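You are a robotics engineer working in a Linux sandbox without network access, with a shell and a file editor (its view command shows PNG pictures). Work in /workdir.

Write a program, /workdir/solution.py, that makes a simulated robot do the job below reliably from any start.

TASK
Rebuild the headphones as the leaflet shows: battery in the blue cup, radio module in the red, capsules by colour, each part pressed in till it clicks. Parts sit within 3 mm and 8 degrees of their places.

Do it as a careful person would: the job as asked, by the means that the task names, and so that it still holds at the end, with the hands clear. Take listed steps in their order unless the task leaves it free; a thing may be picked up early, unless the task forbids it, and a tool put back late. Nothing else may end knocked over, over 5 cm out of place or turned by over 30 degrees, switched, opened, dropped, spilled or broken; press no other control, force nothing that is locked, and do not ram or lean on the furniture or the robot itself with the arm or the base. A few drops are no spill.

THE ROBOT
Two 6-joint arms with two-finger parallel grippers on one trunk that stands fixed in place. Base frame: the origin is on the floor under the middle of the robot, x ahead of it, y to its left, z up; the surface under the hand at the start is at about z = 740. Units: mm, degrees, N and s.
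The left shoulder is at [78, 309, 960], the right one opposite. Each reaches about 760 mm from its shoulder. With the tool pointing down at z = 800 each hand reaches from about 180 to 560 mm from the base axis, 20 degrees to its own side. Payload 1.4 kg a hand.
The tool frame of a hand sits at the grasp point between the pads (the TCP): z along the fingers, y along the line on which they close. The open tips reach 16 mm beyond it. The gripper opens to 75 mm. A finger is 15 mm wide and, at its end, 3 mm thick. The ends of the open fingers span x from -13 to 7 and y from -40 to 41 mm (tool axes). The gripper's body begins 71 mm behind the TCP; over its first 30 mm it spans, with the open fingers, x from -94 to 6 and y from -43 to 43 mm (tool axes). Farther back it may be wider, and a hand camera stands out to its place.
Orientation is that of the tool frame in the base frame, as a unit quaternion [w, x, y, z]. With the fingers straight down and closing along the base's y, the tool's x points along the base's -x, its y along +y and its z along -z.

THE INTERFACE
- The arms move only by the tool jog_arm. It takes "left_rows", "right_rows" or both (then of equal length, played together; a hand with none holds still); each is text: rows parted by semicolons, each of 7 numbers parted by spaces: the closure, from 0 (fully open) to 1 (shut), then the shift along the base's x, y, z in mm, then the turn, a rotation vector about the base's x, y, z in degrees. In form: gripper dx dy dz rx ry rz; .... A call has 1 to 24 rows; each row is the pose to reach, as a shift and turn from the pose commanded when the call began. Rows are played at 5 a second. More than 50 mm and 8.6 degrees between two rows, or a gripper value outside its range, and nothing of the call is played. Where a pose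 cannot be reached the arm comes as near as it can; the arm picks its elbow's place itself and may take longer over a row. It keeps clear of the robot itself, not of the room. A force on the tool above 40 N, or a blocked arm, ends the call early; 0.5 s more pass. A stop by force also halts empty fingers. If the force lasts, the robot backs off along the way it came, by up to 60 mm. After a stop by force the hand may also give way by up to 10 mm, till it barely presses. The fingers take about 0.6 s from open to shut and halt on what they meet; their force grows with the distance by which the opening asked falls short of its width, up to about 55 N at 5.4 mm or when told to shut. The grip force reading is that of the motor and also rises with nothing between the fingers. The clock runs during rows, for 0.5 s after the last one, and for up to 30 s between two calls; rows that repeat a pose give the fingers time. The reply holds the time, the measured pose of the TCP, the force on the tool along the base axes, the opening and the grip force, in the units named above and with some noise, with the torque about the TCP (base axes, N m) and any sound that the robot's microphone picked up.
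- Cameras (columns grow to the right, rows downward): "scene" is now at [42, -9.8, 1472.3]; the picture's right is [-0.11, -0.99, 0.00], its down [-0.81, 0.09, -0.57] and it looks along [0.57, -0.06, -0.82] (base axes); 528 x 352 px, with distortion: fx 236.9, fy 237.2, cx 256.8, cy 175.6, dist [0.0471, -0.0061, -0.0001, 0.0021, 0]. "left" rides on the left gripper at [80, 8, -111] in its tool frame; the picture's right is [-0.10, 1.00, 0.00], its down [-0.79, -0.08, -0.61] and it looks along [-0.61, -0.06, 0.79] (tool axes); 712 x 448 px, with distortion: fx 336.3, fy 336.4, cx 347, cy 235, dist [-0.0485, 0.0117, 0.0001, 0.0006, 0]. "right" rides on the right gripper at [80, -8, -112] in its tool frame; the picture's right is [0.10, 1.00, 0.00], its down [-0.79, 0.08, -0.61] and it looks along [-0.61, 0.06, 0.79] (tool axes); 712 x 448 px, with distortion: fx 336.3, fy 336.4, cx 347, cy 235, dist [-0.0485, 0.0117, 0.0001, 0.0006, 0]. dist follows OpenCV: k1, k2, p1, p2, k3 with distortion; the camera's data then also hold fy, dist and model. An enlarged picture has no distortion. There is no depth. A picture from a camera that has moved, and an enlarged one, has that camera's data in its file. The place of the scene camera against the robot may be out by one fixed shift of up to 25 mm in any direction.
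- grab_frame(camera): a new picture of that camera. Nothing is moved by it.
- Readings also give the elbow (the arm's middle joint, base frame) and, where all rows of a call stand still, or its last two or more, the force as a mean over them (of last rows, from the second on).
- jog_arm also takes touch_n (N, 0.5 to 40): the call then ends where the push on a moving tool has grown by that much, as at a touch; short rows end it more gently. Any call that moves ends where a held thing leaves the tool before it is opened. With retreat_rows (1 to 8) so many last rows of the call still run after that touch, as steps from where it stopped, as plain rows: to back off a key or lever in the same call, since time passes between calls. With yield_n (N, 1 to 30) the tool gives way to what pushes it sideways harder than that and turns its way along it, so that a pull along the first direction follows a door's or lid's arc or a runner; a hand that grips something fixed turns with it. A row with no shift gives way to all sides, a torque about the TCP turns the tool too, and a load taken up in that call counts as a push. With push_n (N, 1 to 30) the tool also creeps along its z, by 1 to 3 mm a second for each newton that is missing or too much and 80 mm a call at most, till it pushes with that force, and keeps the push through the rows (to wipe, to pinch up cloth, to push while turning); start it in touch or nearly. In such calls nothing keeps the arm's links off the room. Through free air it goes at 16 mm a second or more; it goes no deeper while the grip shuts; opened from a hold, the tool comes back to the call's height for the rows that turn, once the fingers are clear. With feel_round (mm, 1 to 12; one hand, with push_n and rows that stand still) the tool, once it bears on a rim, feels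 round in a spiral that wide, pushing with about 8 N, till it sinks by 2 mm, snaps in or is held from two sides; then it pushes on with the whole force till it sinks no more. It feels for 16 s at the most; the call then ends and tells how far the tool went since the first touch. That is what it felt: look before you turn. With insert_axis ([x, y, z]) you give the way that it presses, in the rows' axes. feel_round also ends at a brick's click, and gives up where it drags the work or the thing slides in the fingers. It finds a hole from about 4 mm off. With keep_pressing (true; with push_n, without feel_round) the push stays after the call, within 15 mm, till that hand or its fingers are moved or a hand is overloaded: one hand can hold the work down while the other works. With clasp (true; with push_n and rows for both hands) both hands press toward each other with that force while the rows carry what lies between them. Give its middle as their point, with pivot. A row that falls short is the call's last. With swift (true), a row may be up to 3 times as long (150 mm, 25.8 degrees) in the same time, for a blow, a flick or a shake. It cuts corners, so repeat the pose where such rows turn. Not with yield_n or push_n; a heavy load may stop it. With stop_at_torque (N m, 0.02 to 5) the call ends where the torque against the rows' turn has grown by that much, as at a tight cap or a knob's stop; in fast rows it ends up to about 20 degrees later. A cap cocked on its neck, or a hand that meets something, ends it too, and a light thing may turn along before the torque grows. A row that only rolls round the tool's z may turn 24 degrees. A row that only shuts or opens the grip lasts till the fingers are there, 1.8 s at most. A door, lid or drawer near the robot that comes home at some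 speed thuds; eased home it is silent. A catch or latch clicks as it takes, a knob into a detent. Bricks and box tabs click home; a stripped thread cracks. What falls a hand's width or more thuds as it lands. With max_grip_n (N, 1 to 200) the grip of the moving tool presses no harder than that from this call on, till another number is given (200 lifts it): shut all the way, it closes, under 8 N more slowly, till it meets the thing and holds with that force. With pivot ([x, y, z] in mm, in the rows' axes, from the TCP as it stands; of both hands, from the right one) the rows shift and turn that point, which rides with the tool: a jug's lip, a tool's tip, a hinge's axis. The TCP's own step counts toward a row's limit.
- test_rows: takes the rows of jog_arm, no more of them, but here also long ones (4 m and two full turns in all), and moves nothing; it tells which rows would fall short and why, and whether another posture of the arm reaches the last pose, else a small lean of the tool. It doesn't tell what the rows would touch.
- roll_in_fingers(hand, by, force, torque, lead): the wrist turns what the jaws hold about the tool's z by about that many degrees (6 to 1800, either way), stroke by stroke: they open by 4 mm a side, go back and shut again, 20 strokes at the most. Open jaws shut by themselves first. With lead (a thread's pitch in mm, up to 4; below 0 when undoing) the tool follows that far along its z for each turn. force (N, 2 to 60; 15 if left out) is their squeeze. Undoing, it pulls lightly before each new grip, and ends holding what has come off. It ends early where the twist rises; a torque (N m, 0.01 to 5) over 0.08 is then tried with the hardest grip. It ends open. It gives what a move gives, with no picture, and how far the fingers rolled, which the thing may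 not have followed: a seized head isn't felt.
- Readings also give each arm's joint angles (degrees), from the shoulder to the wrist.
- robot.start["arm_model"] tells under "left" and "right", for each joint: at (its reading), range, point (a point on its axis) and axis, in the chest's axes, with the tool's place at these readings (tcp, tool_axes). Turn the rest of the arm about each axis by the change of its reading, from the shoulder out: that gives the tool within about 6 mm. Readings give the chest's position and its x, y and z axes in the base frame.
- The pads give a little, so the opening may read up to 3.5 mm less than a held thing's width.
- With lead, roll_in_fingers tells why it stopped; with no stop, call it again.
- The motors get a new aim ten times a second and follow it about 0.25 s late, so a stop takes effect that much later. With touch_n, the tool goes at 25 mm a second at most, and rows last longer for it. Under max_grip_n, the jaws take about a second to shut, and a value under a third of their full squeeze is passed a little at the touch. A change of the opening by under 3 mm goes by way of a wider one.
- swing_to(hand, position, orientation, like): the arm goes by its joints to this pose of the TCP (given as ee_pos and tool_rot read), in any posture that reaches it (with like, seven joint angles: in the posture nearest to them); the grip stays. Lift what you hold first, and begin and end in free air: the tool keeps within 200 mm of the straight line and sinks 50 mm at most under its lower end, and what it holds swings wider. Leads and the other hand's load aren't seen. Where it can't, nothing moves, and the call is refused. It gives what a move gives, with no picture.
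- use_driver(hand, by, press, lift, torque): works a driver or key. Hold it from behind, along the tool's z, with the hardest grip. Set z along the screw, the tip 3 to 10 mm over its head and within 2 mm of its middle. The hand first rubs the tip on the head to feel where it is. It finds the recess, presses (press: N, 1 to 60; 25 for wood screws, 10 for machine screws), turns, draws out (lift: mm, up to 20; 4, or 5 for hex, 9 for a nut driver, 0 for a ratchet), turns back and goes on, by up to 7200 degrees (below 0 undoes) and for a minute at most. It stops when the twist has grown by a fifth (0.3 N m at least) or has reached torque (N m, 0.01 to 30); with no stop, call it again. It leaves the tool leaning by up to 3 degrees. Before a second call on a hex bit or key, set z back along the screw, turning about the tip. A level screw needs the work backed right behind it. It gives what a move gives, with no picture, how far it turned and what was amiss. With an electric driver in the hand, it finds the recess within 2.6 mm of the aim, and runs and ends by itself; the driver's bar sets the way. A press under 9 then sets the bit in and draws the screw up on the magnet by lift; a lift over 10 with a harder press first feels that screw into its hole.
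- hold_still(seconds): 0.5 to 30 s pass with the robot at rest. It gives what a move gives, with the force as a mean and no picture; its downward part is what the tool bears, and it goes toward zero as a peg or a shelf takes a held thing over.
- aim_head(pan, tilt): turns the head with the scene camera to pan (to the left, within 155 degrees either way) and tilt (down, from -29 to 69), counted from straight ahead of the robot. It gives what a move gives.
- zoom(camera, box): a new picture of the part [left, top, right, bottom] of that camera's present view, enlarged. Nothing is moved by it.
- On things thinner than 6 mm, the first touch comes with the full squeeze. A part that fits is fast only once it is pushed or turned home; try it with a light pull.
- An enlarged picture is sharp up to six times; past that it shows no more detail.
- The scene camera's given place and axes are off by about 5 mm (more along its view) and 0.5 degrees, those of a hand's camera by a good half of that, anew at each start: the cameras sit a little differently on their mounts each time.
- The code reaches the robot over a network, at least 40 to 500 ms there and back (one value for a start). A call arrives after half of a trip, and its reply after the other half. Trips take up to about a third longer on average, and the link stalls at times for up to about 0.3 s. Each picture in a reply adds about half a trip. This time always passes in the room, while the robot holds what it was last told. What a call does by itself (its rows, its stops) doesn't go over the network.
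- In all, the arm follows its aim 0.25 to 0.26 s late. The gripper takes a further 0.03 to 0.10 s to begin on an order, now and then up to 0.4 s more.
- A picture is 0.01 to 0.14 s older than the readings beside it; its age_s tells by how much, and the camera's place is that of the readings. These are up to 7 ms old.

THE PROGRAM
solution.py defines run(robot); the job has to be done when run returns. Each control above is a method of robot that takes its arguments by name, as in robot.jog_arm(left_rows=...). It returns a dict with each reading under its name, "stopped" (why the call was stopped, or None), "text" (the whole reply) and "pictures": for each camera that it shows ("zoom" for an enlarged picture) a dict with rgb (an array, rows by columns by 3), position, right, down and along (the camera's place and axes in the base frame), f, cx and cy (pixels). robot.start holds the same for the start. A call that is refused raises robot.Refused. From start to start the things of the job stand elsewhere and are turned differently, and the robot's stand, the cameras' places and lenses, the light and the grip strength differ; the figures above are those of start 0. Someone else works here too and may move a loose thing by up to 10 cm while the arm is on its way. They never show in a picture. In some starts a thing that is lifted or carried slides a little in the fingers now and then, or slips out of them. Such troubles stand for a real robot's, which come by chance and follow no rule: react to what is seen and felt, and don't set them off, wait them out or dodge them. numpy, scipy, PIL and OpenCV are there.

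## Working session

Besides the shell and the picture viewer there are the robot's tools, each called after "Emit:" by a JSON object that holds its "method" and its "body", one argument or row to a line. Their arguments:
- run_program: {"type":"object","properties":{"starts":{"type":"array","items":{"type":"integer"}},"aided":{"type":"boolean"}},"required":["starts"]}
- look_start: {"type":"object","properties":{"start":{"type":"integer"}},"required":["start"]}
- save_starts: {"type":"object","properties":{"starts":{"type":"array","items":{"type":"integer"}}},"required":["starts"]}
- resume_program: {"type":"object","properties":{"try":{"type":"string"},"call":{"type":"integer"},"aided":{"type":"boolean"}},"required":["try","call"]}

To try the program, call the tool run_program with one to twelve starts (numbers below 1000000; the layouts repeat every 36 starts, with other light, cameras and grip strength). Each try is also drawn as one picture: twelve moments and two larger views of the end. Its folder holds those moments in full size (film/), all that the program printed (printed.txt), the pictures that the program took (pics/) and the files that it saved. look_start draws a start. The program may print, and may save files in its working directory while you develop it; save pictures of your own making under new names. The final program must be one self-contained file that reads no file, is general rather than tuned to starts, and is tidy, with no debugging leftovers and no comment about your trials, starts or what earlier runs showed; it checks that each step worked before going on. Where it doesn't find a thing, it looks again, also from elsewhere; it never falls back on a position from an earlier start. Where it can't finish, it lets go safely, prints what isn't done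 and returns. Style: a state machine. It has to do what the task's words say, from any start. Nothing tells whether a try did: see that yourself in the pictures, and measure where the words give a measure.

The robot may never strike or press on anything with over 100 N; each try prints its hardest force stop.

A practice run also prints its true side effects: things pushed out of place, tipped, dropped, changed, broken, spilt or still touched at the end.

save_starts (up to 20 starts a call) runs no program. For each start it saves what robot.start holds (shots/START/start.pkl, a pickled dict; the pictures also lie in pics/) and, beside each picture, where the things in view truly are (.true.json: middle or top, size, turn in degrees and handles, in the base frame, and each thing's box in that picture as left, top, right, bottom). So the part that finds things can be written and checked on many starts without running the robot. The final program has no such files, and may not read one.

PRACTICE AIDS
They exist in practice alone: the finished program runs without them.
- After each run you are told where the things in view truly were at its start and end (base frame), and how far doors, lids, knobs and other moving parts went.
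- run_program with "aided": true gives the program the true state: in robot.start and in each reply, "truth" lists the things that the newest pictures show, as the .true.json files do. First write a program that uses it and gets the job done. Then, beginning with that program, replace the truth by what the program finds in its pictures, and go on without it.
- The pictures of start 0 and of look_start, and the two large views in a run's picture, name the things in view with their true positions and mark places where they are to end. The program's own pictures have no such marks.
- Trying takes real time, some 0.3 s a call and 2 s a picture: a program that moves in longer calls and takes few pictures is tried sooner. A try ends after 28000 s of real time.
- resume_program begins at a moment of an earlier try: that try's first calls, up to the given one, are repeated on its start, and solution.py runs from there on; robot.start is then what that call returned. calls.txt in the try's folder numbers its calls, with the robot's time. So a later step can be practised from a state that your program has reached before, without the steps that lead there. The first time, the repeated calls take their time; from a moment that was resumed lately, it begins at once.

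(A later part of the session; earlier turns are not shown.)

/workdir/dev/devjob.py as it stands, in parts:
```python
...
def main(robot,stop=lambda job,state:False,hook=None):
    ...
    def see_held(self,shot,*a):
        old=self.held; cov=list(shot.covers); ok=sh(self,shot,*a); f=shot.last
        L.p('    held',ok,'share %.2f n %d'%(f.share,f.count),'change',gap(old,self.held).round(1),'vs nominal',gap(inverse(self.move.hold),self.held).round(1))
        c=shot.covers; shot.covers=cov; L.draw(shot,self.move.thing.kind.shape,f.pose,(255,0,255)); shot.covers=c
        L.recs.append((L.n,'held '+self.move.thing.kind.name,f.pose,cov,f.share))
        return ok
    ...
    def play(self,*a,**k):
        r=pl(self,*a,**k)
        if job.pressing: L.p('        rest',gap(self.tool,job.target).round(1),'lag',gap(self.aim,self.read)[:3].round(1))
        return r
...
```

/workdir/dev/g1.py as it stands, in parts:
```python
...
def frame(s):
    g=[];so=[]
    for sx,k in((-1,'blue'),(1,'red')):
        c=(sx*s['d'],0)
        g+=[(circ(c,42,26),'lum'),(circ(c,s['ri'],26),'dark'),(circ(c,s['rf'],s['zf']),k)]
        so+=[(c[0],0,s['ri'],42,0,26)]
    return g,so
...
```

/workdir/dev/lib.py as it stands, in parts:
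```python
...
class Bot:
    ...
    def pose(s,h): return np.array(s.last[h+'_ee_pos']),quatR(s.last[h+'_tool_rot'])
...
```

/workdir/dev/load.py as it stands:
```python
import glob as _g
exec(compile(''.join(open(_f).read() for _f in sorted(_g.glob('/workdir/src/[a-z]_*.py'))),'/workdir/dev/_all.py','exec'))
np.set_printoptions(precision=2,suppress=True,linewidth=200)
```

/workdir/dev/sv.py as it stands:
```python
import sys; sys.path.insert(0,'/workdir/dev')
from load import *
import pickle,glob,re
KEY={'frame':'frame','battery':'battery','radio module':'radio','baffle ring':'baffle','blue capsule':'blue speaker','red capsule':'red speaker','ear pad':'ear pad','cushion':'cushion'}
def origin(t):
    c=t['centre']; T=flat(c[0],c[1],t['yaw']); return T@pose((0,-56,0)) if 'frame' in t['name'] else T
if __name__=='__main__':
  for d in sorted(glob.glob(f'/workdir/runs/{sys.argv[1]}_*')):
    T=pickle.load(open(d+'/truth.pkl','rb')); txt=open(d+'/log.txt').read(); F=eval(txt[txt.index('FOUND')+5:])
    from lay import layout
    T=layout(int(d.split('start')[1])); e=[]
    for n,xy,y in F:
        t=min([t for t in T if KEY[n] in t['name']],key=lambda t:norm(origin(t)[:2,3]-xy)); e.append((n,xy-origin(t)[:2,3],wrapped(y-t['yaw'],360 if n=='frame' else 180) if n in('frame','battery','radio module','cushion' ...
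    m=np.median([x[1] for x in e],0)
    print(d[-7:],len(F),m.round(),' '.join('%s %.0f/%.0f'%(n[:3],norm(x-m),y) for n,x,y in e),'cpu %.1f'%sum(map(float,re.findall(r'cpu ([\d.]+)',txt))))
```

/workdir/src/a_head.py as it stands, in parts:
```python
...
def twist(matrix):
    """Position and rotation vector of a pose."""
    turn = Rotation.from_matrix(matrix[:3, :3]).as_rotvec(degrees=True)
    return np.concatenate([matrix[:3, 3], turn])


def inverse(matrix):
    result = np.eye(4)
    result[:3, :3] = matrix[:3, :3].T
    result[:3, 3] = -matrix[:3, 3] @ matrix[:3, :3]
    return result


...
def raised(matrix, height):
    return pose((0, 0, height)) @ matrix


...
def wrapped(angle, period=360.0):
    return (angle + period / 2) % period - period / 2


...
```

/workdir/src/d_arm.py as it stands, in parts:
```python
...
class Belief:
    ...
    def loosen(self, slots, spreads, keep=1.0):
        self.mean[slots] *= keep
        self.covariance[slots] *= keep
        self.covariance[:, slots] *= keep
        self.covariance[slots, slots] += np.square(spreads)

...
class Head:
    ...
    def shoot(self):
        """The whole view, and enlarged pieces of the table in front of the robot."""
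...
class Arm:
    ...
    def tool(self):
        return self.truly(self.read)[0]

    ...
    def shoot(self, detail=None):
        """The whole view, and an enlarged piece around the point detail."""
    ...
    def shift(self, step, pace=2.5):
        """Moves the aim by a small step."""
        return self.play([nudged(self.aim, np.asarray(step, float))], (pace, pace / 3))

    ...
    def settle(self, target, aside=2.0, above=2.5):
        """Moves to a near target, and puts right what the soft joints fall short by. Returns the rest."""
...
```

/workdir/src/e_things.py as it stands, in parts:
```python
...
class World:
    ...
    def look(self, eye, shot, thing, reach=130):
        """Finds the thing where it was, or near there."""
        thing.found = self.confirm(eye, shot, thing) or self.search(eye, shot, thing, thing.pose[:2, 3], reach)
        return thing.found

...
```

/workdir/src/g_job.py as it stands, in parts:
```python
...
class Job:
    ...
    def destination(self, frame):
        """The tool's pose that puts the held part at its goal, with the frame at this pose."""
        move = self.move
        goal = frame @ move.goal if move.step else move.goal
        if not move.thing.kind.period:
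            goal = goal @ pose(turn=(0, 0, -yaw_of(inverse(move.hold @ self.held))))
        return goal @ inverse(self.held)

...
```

Emit:
{"method": "run_program", "body": {
  "starts": [2,3,4,8,13,14,18,19],
  "aided": true
}}

```text
start 2: the program ran to its end; ended at 547 s after 293 calls; force stops 0; side effects: none; picture: runs/020_start2/film.png
truly, at the start (base frame, mm): bare headphone frame middle [468.0, -113.0, 753.0], turned -90.0 degrees; headphone battery middle [304.0, -56.0, 746.0], turned 81.0 degrees; radio module middle [237.0, -102.0, 746.0], turned -166.0 degrees; baffle ring middle [395.0, 145.0, 748.0], turned 65.0 degrees; blue speaker capsule middle [261.0, 124.0, 748.0], turned -25.0 degrees; ear pad middle [535.0, 82.0, 753.0], turned -70.0 degrees; baffle ring middle [359.0, -312.0, 748.0], turned 50.0 degrees; red speaker capsule middle [250.0, -242.0, 748.0], turned 75.0 degrees; ear pad middle [490.0, -298.0, 753.0], turned 168.0 degrees; headband cushion middle [299.0, 32.0, 753.0], turned -104.0 degrees; wheelhouse roof middle [395.0, -472.0, 751.0], turned -70.0 degrees; wheelhouse middle [380.0, -545.0, 755.0], turned -105.0 degrees; deckhouse middle [525.0, -515.0, 755.0], turned -28.0 degrees; blue tape gun middle [414.0, 349.0, 769.0], turned 10.0 degrees
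truly, at the end (base frame, mm): bare headphone frame middle [319.0, -24.0, 753.0], turned -23.0 degrees; baffle ring middle [239.0, -51.0, 769.0], turned 165.0 degrees; blue speaker capsule middle [239.0, -51.0, 778.0], turned -30.0 degrees; ear pad middle [239.0, -51.0, 788.0], turned -31.0 degrees; baffle ring middle [356.0, -100.0, 769.0], turned 61.0 degrees; red speaker capsule middle [356.0, -100.0, 778.0], turned 49.0 degrees; ear pad middle [356.0, -100.0, 788.0], turned -119.0 degrees; headband cushion middle [311.0, 6.0, 751.0], turned -117.0 degrees; brown carton back bottom flap middle [306.0, 590.0, 751.0], turned to 0.0 degrees (shut 90.0, open 0.0); brown carton right bottom flap middle [310.0, 560.0, 744.0], turned to -0.0 degrees (shut 90.0, open 0.0); wheelhouse middle [380.0, -545.0, 755.0], turned -105.0 degrees; brown carton right wall middle [390.0, 560.0, 744.0], turned to 2.0 degrees (shut 90.0, open 0.0); brown carton back wall middle [390.0, 590.0, 751.0], turned to 178.0 degrees (shut 90.0, open 0.0); wheelhouse roof middle [395.0, -472.0, 751.0], turned -70.0 degrees; brown carton front bottom flap middle [306.0, 730.0, 742.0], turned to 0.0 degrees (shut 90.0, open 0.0); brown carton back top flap middle [474.0, 590.0, 751.0], turned to 0.0 degrees (shut 90.0, open 0.0)
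truly, parts that move: brown carton back bottom flap turns from 90 (shut) to 0 (open) degrees: 0 at the start, 0 to 0 on the way, 0 at the end; brown carton front bottom flap turns from 90 (shut) to 0 (open) degrees: 0 at the start, 0 to 0 on the way, 0 at the end; brown carton left bottom flap turns from 90 (shut) to 0 (open) degrees: 0 at the start, 0 to 0 on the way, 0 at the end; brown carton left wall turns from 90 (shut) to 0 (open) degrees: 2 at the start, 2 to 2 on the way, 2 at the end; brown carton right bottom flap turns from 90 (shut) to 0 (open) degrees: -0 at the start, -0 to -0 on the way, -0 at the end; brown carton right wall turns from 90 (shut) to 0 (open) degrees: 2 at the start, 2 to 2 on the way, 2 at the end; brown carton back wall turns from 90 (shut) to 0 (open) degrees: 178 at the start, 178 to 178 on the way, 178 at the end; brown carton back top flap turns from 90 (shut) to 0 (open) degrees: 0 at the start, 0 to 0 on the way, 0 at the end
Not done: cushion

start 3: the program ran to its end; ended at 511 s after 371 calls; force stops 0; side effects: none; picture: runs/020_start3/film.png
truly, at the start (base frame, mm): bare headphone frame middle [575.0, 10.0, 753.0], turned 6.0 degrees; headphone battery middle [405.0, 51.0, 746.0], turned -127.0 degrees; radio module middle [522.0, -154.0, 746.0], turned 162.0 degrees; baffle ring middle [533.0, 185.0, 748.0], turned -93.0 degrees; blue speaker capsule middle [496.0, 313.0, 748.0], turned -140.0 degrees; ear pad middle [679.0, 260.0, 753.0], turned 60.0 degrees; baffle ring middle [487.0, -246.0, 748.0], turned 27.0 degrees; red speaker capsule middle [379.0, -224.0, 748.0], turned 13.0 degrees; ear pad middle [701.0, -177.0, 753.0], turned 85.0 degrees; headband cushion middle [402.0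, -111.0, 753.0], turned 47.0 degrees; wheelhouse middle [530.0, -445.0, 755.0], turned -105.0 degrees; wheelhouse roof middle [545.0, -372.0, 751.0], turned -70.0 degrees; model sea base middle [572.0, -670.0, 756.0], turned -90.0 degrees; deckhouse middle [675.0, -415.0, 755.0], turned -28.0 degrees
truly, at the end (base frame, mm): bare headphone frame middle [513.0, 9.0, 753.0], turned -55.0 degrees; baffle ring middle [431.0, 28.0, 769.0], turned -110.0 degrees; blue speaker capsule middle [431.0, 28.0, 778.0], turned -118.0 degrees; ear pad middle [431.0, 28.0, 788.0], turned 30.0 degrees; baffle ring middle [503.0, -75.0, 769.0], turned 135.0 degrees; red speaker capsule middle [503.0, -75.0, 778.0], turned -42.0 degrees; ear pad middle [503.0, -75.0, 788.0], turned 92.0 degrees; headband cushion middle [586.0, 59.0, 756.0], turned -55.0 degrees; brown carton right bottom flap middle [460.0, 660.0, 744.0], turned to -0.0 degrees (shut 90.0, open 0.0); brown carton back bottom flap middle [456.0, 690.0, 751.0], turned to 0.0 degrees (shut 90.0, open 0.0); wheelhouse middle [530.0, -445.0, 755.0], turned -105.0 degrees; brown carton right wall middle [540.0, 660.0, 744.0], turned to 2.0 degrees (shut 90.0, open 0.0); wheelhouse roof middle [545.0, -372.0, 751.0], turned -70.0 degrees; blue tape gun middle [564.0, 449.0, 769.0], turned 10.0 degrees; brown carton back wall middle [540.0, 690.0, 751.0], turned to 178.0 degrees (shut 90.0, open 0.0); model sea base middle [572.0, -670.0, 756.0], turned -90.0 degrees
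truly, parts that move: brown carton back bottom flap turns from 90 (shut) to 0 (open) degrees: 0 at the start, 0 to 0 on the way, 0 at the end; brown carton back wall turns from 90 (shut) to 0 (open) degrees: 178 at the start, 178 to 178 on the way, 178 at the end; brown carton right bottom flap turns from 90 (shut) to 0 (open) degrees: -0 at the start, -0 to -0 on the way, -0 at the end; brown carton right wall turns from 90 (shut) to 0 (open) degrees: 2 at the start, 2 to 2 on the way, 2 at the end; brown carton front bottom flap turns from 90 (shut) to 0 (open) degrees: 0 at the start, 0 to 0 on the way, 0 at the end; brown carton right top flap turns from 90 (shut) to 0 (open) degrees: -0 at the start, -0 to -0 on the way, -0 at the end
The headphones are rebuilt.

start 4: the program ran to its end; ended at 580 s after 351 calls; force stops 0; side effects: none; picture: runs/020_start4/film.png
truly, at the start (base frame, mm): bare headphone frame middle [469.0, 25.0, 753.0], turned -83.0 degrees; headphone battery middle [269.0, -15.0, 746.0], turned -148.0 degrees; radio module middle [388.0, -141.0, 746.0], turned -146.0 degrees; baffle ring middle [356.0, 214.0, 748.0], turned -146.0 degrees; blue speaker capsule middle [228.0, 81.0, 748.0], turned -163.0 degrees; ear pad middle [524.0, 221.0, 753.0], turned 67.0 degrees; baffle ring middle [399.0, -237.0, 748.0], turned 11.0 degrees; red speaker capsule middle [271.0, -200.0, 748.0], turned -12.0 degrees; ear pad middle [525.0, -186.0, 753.0], turned -16.0 degrees; headband cushion middle [279.0, -117.0, 753.0], turned 22.0 degrees; wheelhouse roof middle [395.0, -372.0, 751.0], turned -70.0 degrees; wheelhouse middle [380.0, -445.0, 755.0], turned -105.0 degrees; deckhouse middle [525.0, -415.0, 755.0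], turned -28.0 degrees; model buoy middle [600.0, -490.0, 759.0], turned -90.0 degrees
truly, at the end (base frame, mm): bare headphone frame middle [453.0, 107.0, 753.0], turned -22.0 degrees; baffle ring middle [374.0, 79.0, 769.0], turned -176.0 degrees; blue speaker capsule middle [374.0, 79.0, 778.0], turned -126.0 degrees; ear pad middle [374.0, 79.0, 788.0], turned 110.0 degrees; baffle ring middle [490.0, 31.0, 769.0], turned 49.0 degrees; red speaker capsule middle [490.0, 31.0, 778.0], turned 144.0 degrees; ear pad middle [490.0, 31.0, 788.0], turned 65.0 degrees; headband cushion middle [487.0, 189.0, 756.0], turned -23.0 degrees; wheelhouse middle [380.0, -445.0, 755.0], turned -105.0 degrees; brown carton right bottom flap middle [310.0, 660.0, 744.0], turned to -0.0 degrees (shut 90.0, open 0.0); brown carton back bottom flap middle [306.0, 690.0, 751.0], turned to 0.0 degrees (shut 90.0, open 0.0); blue tape gun middle [414.0, 449.0, 769.0], turned 10.0 degrees; brown carton right wall middle [390.0, 660.0, 744.0], turned to 2.0 degrees (shut 90.0, open 0.0); wheelhouse roof middle [395.0, -372.0, 751.0], turned -70.0 degrees; brown carton back wall middle [390.0, 690.0, 751.0], turned to 178.0 degrees (shut 90.0, open 0.0); model sea base middle [422.0, -670.0, 756.0], turned -90.0 degrees
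truly, parts that move: brown carton back wall turns from 90 (shut) to 0 (open) degrees: 178 at the start, 178 to 178 on the way, 178 at the end; brown carton left bottom flap turns from 90 (shut) to 0 (open) degrees: 0 at the start, 0 to 0 on the way, 0 at the end; brown carton right bottom flap turns from 90 (shut) to 0 (open) degrees: -0 at the start, -0 to -0 on the way, -0 at the end; brown carton back bottom flap turns from 90 (shut) to 0 (open) degrees: 0 at the start, 0 to 0 on the way, 0 at the end; brown carton right wall turns from 90 (shut) to 0 (open) degrees: 2 at the start, 2 to 2 on the way, 2 at the end
The headphones are rebuilt.

start 8: the program ran to its end; ended at 745 s after 455 calls; force stops 1, the hardest at 40 N; side effects: none; picture: runs/020_start8/film.png
truly, at the start (base frame, mm): bare headphone frame middle [583.0, -11.0, 753.0], turned -89.0 degrees; headphone battery middle [451.0, 191.0, 746.0], turned 51.0 degrees; radio module middle [422.0, -136.0, 746.0], turned -24.0 degrees; baffle ring middle [551.0, 262.0, 748.0], turned -136.0 degrees; blue speaker capsule middle [441.0, 280.0, 748.0], turned 89.0 degrees; ear pad middle [679.0, 167.0, 753.0], turned 85.0 degrees; baffle ring middle [521.0, -206.0, 748.0], turned -71.0 degrees; red speaker capsule middle [424.0, -216.0, 748.0], turned -1.0 degrees; ear pad middle [718.0, -209.0, 753.0], turned -89.0 degrees; headband cushion middle [411.0, -41.0, 753.0], turned -13.0 degrees; wheelhouse roof middle [545.0, -372.0, 751.0], turned -70.0 degrees
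truly, at the end (base frame, mm): bare headphone frame middle [521.0, 121.0, 753.0], turned 11.0 degrees; baffle ring middle [471.0, 54.0, 769.0], turned -24.0 degrees; blue speaker capsule middle [471.0, 54.0, 778.0], turned 167.0 degrees; ear pad middle [471.0, 54.0, 788.0], turned 170.0 degrees; baffle ring middle [594.0, 79.0, 769.0], turned 79.0 degrees; red speaker capsule middle [594.0, 79.0, 778.0], turned 140.0 degrees; ear pad middle [594.0, 79.0, 788.0], turned 20.0 degrees; headband cushion middle [504.0, 208.0, 756.0], turned 12.0 degrees; brown carton right bottom flap middle [460.0, 660.0, 744.0], turned to -0.0 degrees (shut 90.0, open 0.0); brown carton back bottom flap middle [456.0, 690.0, 751.0], turned to 0.0 degrees (shut 90.0, open 0.0); wheelhouse middle [530.0, -445.0, 755.0], turned -105.0 degrees; wheelhouse roof middle [545.0, -372.0, 751.0], turned -70.0 degrees; blue tape gun middle [564.0, 449.0, 769.0], turned 10.0 degrees; brown carton back wall middle [540.0, 690.0, 751.0], turned to 178.0 degrees (shut 90.0, open 0.0); model sea base middle [572.0, -670.0, 756.0], turned -90.0 degrees; brown carton left bottom flap middle [460.0, 860.0, 748.0], turned to 0.0 degrees (shut 90.0, open 0.0)
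truly, parts that move: brown carton right bottom flap turns from 90 (shut) to 0 (open) degrees: -0 at the start, -0 to -0 on the way, -0 at the end; brown carton back bottom flap turns from 90 (shut) to 0 (open) degrees: 0 at the start, 0 to 0 on the way, 0 at the end; brown carton right wall turns from 90 (shut) to 0 (open) degrees: 2 at the start, 2 to 2 on the way, 2 at the end; brown carton back wall turns from 90 (shut) to 0 (open) degrees: 178 at the start, 178 to 178 on the way, 178 at the end; brown carton front bottom flap turns from 90 (shut) to 0 (open) degrees: 0 at the start, 0 to 0 on the way, 0 at the end; brown carton back top flap turns from 90 (shut) to 0 (open) degrees: 0 at the start, 0 to 0 on the way, 0 at the end; brown carton right top flap turns from 90 (shut) to 0 (open) degrees: -0 at the start, -0 to -0 on the way, -0 at the end; brown carton left bottom flap turns from 90 (shut) to 0 (open) degrees: 0 at the start, 0 to 0 on the way, 0 at the end
The headphones are rebuilt.

start 13: the program ran to its end; ended at 194 s after 110 calls; force stops 0; side effects: none; picture: runs/020_start13/film.png
truly, at the start (base frame, mm): bare headphone frame middle [620.0, -2.0, 753.0], turned -89.0 degrees; headphone battery middle [474.0, 103.0, 746.0], turned -174.0 degrees; radio module middle [384.0, -174.0, 746.0], turned 18.0 degrees; baffle ring middle [483.0, 252.0, 748.0], turned 130.0 degrees; blue speaker capsule middle [394.0, 68.0, 748.0], turned 127.0 degrees; ear pad middle [680.0, 210.0, 753.0], turned -107.0 degrees; baffle ring middle [509.0, -203.0, 748.0], turned -72.0 degrees; red speaker capsule middle [398.0, -238.0, 748.0], turned -113.0 degrees; ear pad middle [664.0, -188.0, 753.0], turned 108.0 degrees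; headband cushion middle [456.0, 5.0, 753.0], turned 86.0 degrees; wheelhouse roof middle [545.0, -372.0, 751.0], turned -70.0 degrees; wheelhouse middle [530.0, -445.0, 755.0], turned -105.0 degrees
truly, at the end (base frame, mm): bare headphone frame middle [640.0, -10.0, 753.0], turned -88.0 degrees; headphone battery middle [533.0, 143.0, 746.0], turned 179.0 degrees; radio module middle [384.0, -174.0, 746.0], turned 18.0 degrees; baffle ring middle [483.0, 252.0, 748.0], turned 130.0 degrees; blue speaker capsule middle [394.0, 68.0, 748.0], turned 127.0 degrees; ear pad middle [680.0, 210.0, 753.0], turned -107.0 degrees; baffle ring middle [509.0, -203.0, 748.0], turned -72.0 degrees; red speaker capsule middle [398.0, -238.0, 748.0], turned -113.0 degrees; ear pad middle [664.0, -188.0, 753.0], turned 108.0 degrees; headband cushion middle [456.0, 5.0, 753.0], turned 86.0 degrees; blue tape gun middle [564.0, 449.0, 769.0], turned 10.0 degrees; wheelhouse middle [530.0, -445.0, 755.0], turned -105.0 degrees; headphone leaflet middle [892.0, 11.0, 873.0], turned -101.0 degrees; wheelhouse roof middle [545.0, -372.0, 751.0], turned -70.0 degrees; model sea base middle [572.0, -670.0, 756.0], turned -90.0 degrees
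truly, parts that move: brown carton back bottom flap turns from 90 (shut) to 0 (open) degrees: 0 at the start, 0 to 0 on the way, 0 at the end; brown carton right wall turns from 90 (shut) to 0 (open) degrees: 2 at the start, 2 to 2 on the way, 2 at the end; brown carton back wall turns from 90 (shut) to 0 (open) degrees: 178 at the start, 178 to 178 on the way, 178 at the end; brown carton right bottom flap turns from 90 (shut) to 0 (open) degrees: -0 at the start, -0 to -0 on the way, -0 at the end
Traceback (most recent call last):
  File "/workdir/dev/devjob.py", line 37, in main
    name=state.__name__; state=state()
                               ~~~~~^^
  File "/workdir/dev/_all.py", line 1477, in plan
  File "/workdir/dev/_all.py", line 1322, in next_move
  File "/workdir/dev/_all.py", line 1270, in shift_frame
IndexError: too many indices for array: array is 1-dimensional, but 2 were indexed

start 14: the program ran to its end; ended at 491 s after 300 calls; force stops 0; side effects: none; picture: runs/020_start14/film.png
truly, at the start (base frame, mm): bare headphone frame middle [472.0, -97.0, 753.0], turned -81.0 degrees; headphone battery middle [273.0, 86.0, 746.0], turned -132.0 degrees; radio module middle [247.0, -100.0, 746.0], turned 46.0 degrees; baffle ring middle [399.0, 102.0, 748.0], turned 81.0 degrees; blue speaker capsule middle [303.0, 187.0, 748.0], turned -115.0 degrees; ear pad middle [530.0, 115.0, 753.0], turned -86.0 degrees; baffle ring middle [357.0, -363.0, 748.0], turned -96.0 degrees; red speaker capsule middle [306.0, -262.0, 748.0], turned -86.0 degrees; ear pad middle [494.0, -328.0, 753.0], turned -79.0 degrees; headband cushion middle [311.0, -118.0, 753.0], turned -101.0 degrees; wheelhouse roof middle [395.0, -472.0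, 751.0], turned -70.0 degrees; wheelhouse middle [380.0, -545.0, 755.0], turned -105.0 degrees; deckhouse middle [525.0, -515.0, 755.0], turned -28.0 degrees; blue tape gun middle [414.0, 349.0, 769.0], turned 10.0 degrees
truly, at the end (base frame, mm): bare headphone frame middle [468.0, -96.0, 753.0], turned -81.0 degrees; baffle ring middle [403.0, -42.0, 769.0], turned -45.0 degrees; blue speaker capsule middle [403.0, -42.0, 778.0], turned -76.0 degrees; ear pad middle [403.0, -42.0, 788.0], turned -111.0 degrees; baffle ring middle [423.0, -167.0, 769.0], turned -139.0 degrees; red speaker capsule middle [423.0, -167.0, 778.0], turned -126.0 degrees; ear pad middle [423.0, -167.0, 788.0], turned -64.0 degrees; headband cushion middle [556.0, -82.0, 756.0], turned -81.0 degrees; brown carton back bottom flap middle [306.0, 590.0, 751.0], turned to 0.0 degrees (shut 90.0, open 0.0); wheelhouse middle [380.0, -545.0, 755.0], turned -105.0 degrees; brown carton back wall middle [390.0, 590.0, 751.0], turned to 178.0 degrees (shut 90.0, open 0.0); wheelhouse roof middle [395.0, -472.0, 751.0], turned -70.0 degrees; brown carton front bottom flap middle [306.0, 730.0, 742.0], turned to 0.0 degrees (shut 90.0, open 0.0); brown carton back top flap middle [474.0, 590.0, 751.0], turned to 0.0 degrees (shut 90.0, open 0.0); blue tape gun middle [414.0, 349.0, 769.0], turned 10.0 degrees; brown carton left bottom flap middle [310.0, 760.0, 748.0], turned to 0.0 degrees (shut 90.0, open 0.0)
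truly, parts that move: brown carton back bottom flap turns from 90 (shut) to 0 (open) degrees: 0 at the start, 0 to 0 on the way, 0 at the end; brown carton back wall turns from 90 (shut) to 0 (open) degrees: 178 at the start, 178 to 178 on the way, 178 at the end; brown carton right top flap turns from 90 (shut) to 0 (open) degrees: -0 at the start, -0 to -0 on the way, -0 at the end; brown carton back top flap turns from 90 (shut) to 0 (open) degrees: 0 at the start, 0 to 0 on the way, 0 at the end; brown carton front bottom flap turns from 90 (shut) to 0 (open) degrees: 0 at the start, 0 to 0 on the way, 0 at the end; brown carton left bottom flap turns from 90 (shut) to 0 (open) degrees: 0 at the start, 0 to 0 on the way, 0 at the end; brown carton right wall turns from 90 (shut) to 0 (open) degrees: 2 at the start, 2 to 2 on the way, 2 at the end; brown carton right bottom flap turns from 90 (shut) to 0 (open) degrees: -0 at the start, -0 to -0 on the way, -0 at the end
The headphones are rebuilt.

start 18: the program ran to its end; ended at 546 s after 410 calls; force stops 0; side effects: none; picture: runs/020_start18/film.png
truly, at the start (base frame, mm): bare headphone frame middle [649.0, -42.0, 753.0], turned -83.0 degrees; headphone battery middle [490.0, -162.0, 746.0], turned 97.0 degrees; radio module middle [414.0, -170.0, 746.0], turned 160.0 degrees; baffle ring middle [499.0, 221.0, 748.0], turned 61.0 degrees; blue speaker capsule middle [394.0, 43.0, 748.0], turned -142.0 degrees; ear pad middle [672.0, 153.0, 753.0], turned -1.0 degrees; baffle ring middle [542.0, -277.0, 748.0], turned -52.0 degrees; red speaker capsule middle [426.0, -243.0, 748.0], turned -167.0 degrees; ear pad middle [700.0, -264.0, 753.0], turned -96.0 degrees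; headband cushion middle [460.0, -71.0, 753.0], turned 111.0 degrees; brown carton right bottom flap middle [460.0, 610.0, 744.0], turned to -0.0 degrees (shut 90.0, open 0.0); brown carton back bottom flap middle [456.0, 640.0, 751.0], turned to 0.0 degrees (shut 90.0, open 0.0); blue tape gun middle [564.0, 399.0, 769.0], turned 10.0 degrees; wheelhouse middle [530.0, -495.0, 755.0], turned -105.0 degrees; brown carton back wall middle [540.0, 640.0, 751.0], turned to 178.0 degrees (shut 90.0, open 0.0)
truly, at the end (base frame, mm): bare headphone frame middle [564.0, 28.0, 753.0], turned -35.0 degrees; baffle ring middle [481.0, 18.0, 769.0], turned 6.0 degrees; blue speaker capsule middle [481.0, 18.0, 778.0], turned -79.0 degrees; ear pad middle [481.0, 18.0, 788.0], turned -72.0 degrees; baffle ring middle [584.0, -54.0, 769.0], turned -41.0 degrees; red speaker capsule middle [584.0, -54.0, 778.0], turned -144.0 degrees; ear pad middle [584.0, -54.0, 788.0], turned -87.0 degrees; headband cushion middle [616.0, 100.0, 756.0], turned -35.0 degrees; brown carton back bottom flap middle [456.0, 640.0, 751.0], turned to 0.0 degrees (shut 90.0, open 0.0); wheelhouse middle [530.0, -495.0, 755.0], turned -105.0 degrees; brown carton back wall middle [540.0, 640.0, 751.0], turned to 178.0 degrees (shut 90.0, open 0.0); wheelhouse roof middle [545.0, -422.0, 751.0], turned -70.0 degrees; blue tape gun middle [564.0, 399.0, 769.0], turned 10.0 degrees; brown carton front bottom flap middle [456.0, 780.0, 742.0], turned to 0.0 degrees (shut 90.0, open 0.0); brown carton left bottom flap middle [460.0, 810.0, 748.0], turned to 0.0 degrees (shut 90.0, open 0.0); model sea base middle [572.0, -720.0, 756.0], turned -90.0 degrees
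truly, parts that move: brown carton right bottom flap turns from 90 (shut) to 0 (open) degrees: -0 at the start, -0 to -0 on the way, -0 at the end; brown carton back bottom flap turns from 90 (shut) to 0 (open) degrees: 0 at the start, 0 to 0 on the way, 0 at the end; brown carton back wall turns from 90 (shut) to 0 (open) degrees: 178 at the start, 178 to 178 on the way, 178 at the end; brown carton front bottom flap turns from 90 (shut) to 0 (open) degrees: 0 at the start, 0 to 0 on the way, 0 at the end; brown carton left bottom flap turns from 90 (shut) to 0 (open) degrees: 0 at the start, 0 to 0 on the way, 0 at the end; brown carton back top flap turns from 90 (shut) to 0 (open) degrees: 0 at the start, 0 to 0 on the way, 0 at the end; brown carton right wall turns from 90 (shut) to 0 (open) degrees: 2 at the start, 2 to 2 on the way, 2 at the end; brown carton right top flap turns from 90 (shut) to 0 (open) degrees: -0 at the start, -0 to -0 on the way, -0 at the end
The headphones are rebuilt.

start 19: the program ran to its end; ended at 356 s after 311 calls; force stops 0; side effects: none; picture: runs/020_start19/film.png
truly, at the start (base frame, mm): bare headphone frame middle [581.0, -77.0, 753.0], turned -71.0 degrees; headphone battery middle [392.0, -61.0, 746.0], turned 26.0 degrees; radio module middle [423.0, -159.0, 746.0], turned 73.0 degrees; baffle ring middle [487.0, 131.0, 748.0], turned -86.0 degrees; blue speaker capsule middle [399.0, 142.0, 748.0], turned -173.0 degrees; ear pad middle [660.0, 201.0, 753.0], turned -92.0 degrees; baffle ring middle [552.0, -274.0, 748.0], turned -86.0 degrees; red speaker capsule middle [452.0, -257.0, 748.0], turned -88.0 degrees; ear pad middle [774.0, -259.0, 753.0], turned -93.0 degrees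; headband cushion middle [387.0, -284.0, 753.0], turned 78.0 degrees; brown carton right bottom flap middle [460.0, 610.0, 744.0], turned to -0.0 degrees (shut 90.0, open 0.0); brown carton back bottom flap middle [456.0, 640.0, 751.0], turned to 0.0 degrees (shut 90.0, open 0.0); blue tape gun middle [564.0, 399.0, 769.0], turned 10.0 degrees; wheelhouse middle [530.0, -495.0, 755.0], turned -105.0 degrees; brown carton back wall middle [540.0, 640.0, 751.0], turned to 178.0 degrees (shut 90.0, open 0.0)
truly, at the end (base frame, mm): bare headphone frame middle [583.0, -78.0, 753.0], turned -70.0 degrees; baffle ring middle [509.0, -37.0, 769.0], turned -96.0 degrees; blue speaker capsule middle [509.0, -37.0, 778.0], turned 126.0 degrees; ear pad middle [509.0, -37.0, 788.0], turned -135.0 degrees; baffle ring middle [552.0, -156.0, 769.0], turned -96.0 degrees; red speaker capsule middle [552.0, -156.0, 778.0], turned -77.0 degrees; ear pad middle [767.0, -257.0, 753.0], turned -92.0 degrees; headband cushion middle [387.0, -284.0, 753.0], turned 78.0 degrees; brown carton back bottom flap middle [456.0, 640.0, 751.0], turned to 0.0 degrees (shut 90.0, open 0.0); wheelhouse middle [530.0, -495.0, 755.0], turned -105.0 degrees; wheelhouse roof middle [545.0, -422.0, 751.0], turned -70.0 degrees; brown carton back wall middle [540.0, 640.0, 751.0], turned to 178.0 degrees (shut 90.0, open 0.0); brown carton front bottom flap middle [456.0, 780.0, 742.0], turned to 0.0 degrees (shut 90.0, open 0.0); blue tape gun middle [564.0, 399.0, 769.0], turned 10.0 degrees; brown carton left bottom flap middle [460.0, 810.0, 748.0], turned to 0.0 degrees (shut 90.0, open 0.0); model sea base middle [572.0, -720.0, 756.0], turned -90.0 degrees
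truly, parts that move: brown carton right bottom flap turns from 90 (shut) to 0 (open) degrees: -0 at the start, -0 to -0 on the way, -0 at the end; brown carton back bottom flap turns from 90 (shut) to 0 (open) degrees: 0 at the start, 0 to 0 on the way, 0 at the end; brown carton back wall turns from 90 (shut) to 0 (open) degrees: 178 at the start, 178 to 178 on the way, 178 at the end; brown carton front bottom flap turns from 90 (shut) to 0 (open) degrees: 0 at the start, 0 to 0 on the way, 0 at the end; brown carton left bottom flap turns from 90 (shut) to 0 (open) degrees: 0 at the start, 0 to 0 on the way, 0 at the end; brown carton right wall turns from 90 (shut) to 0 (open) degrees: 2 at the start, 2 to 2 on the way, 2 at the end; brown carton back top flap turns from 90 (shut) to 0 (open) degrees: 0 at the start, 0 to 0 on the way, 0 at the end
Not done: ear pad, cushion
```

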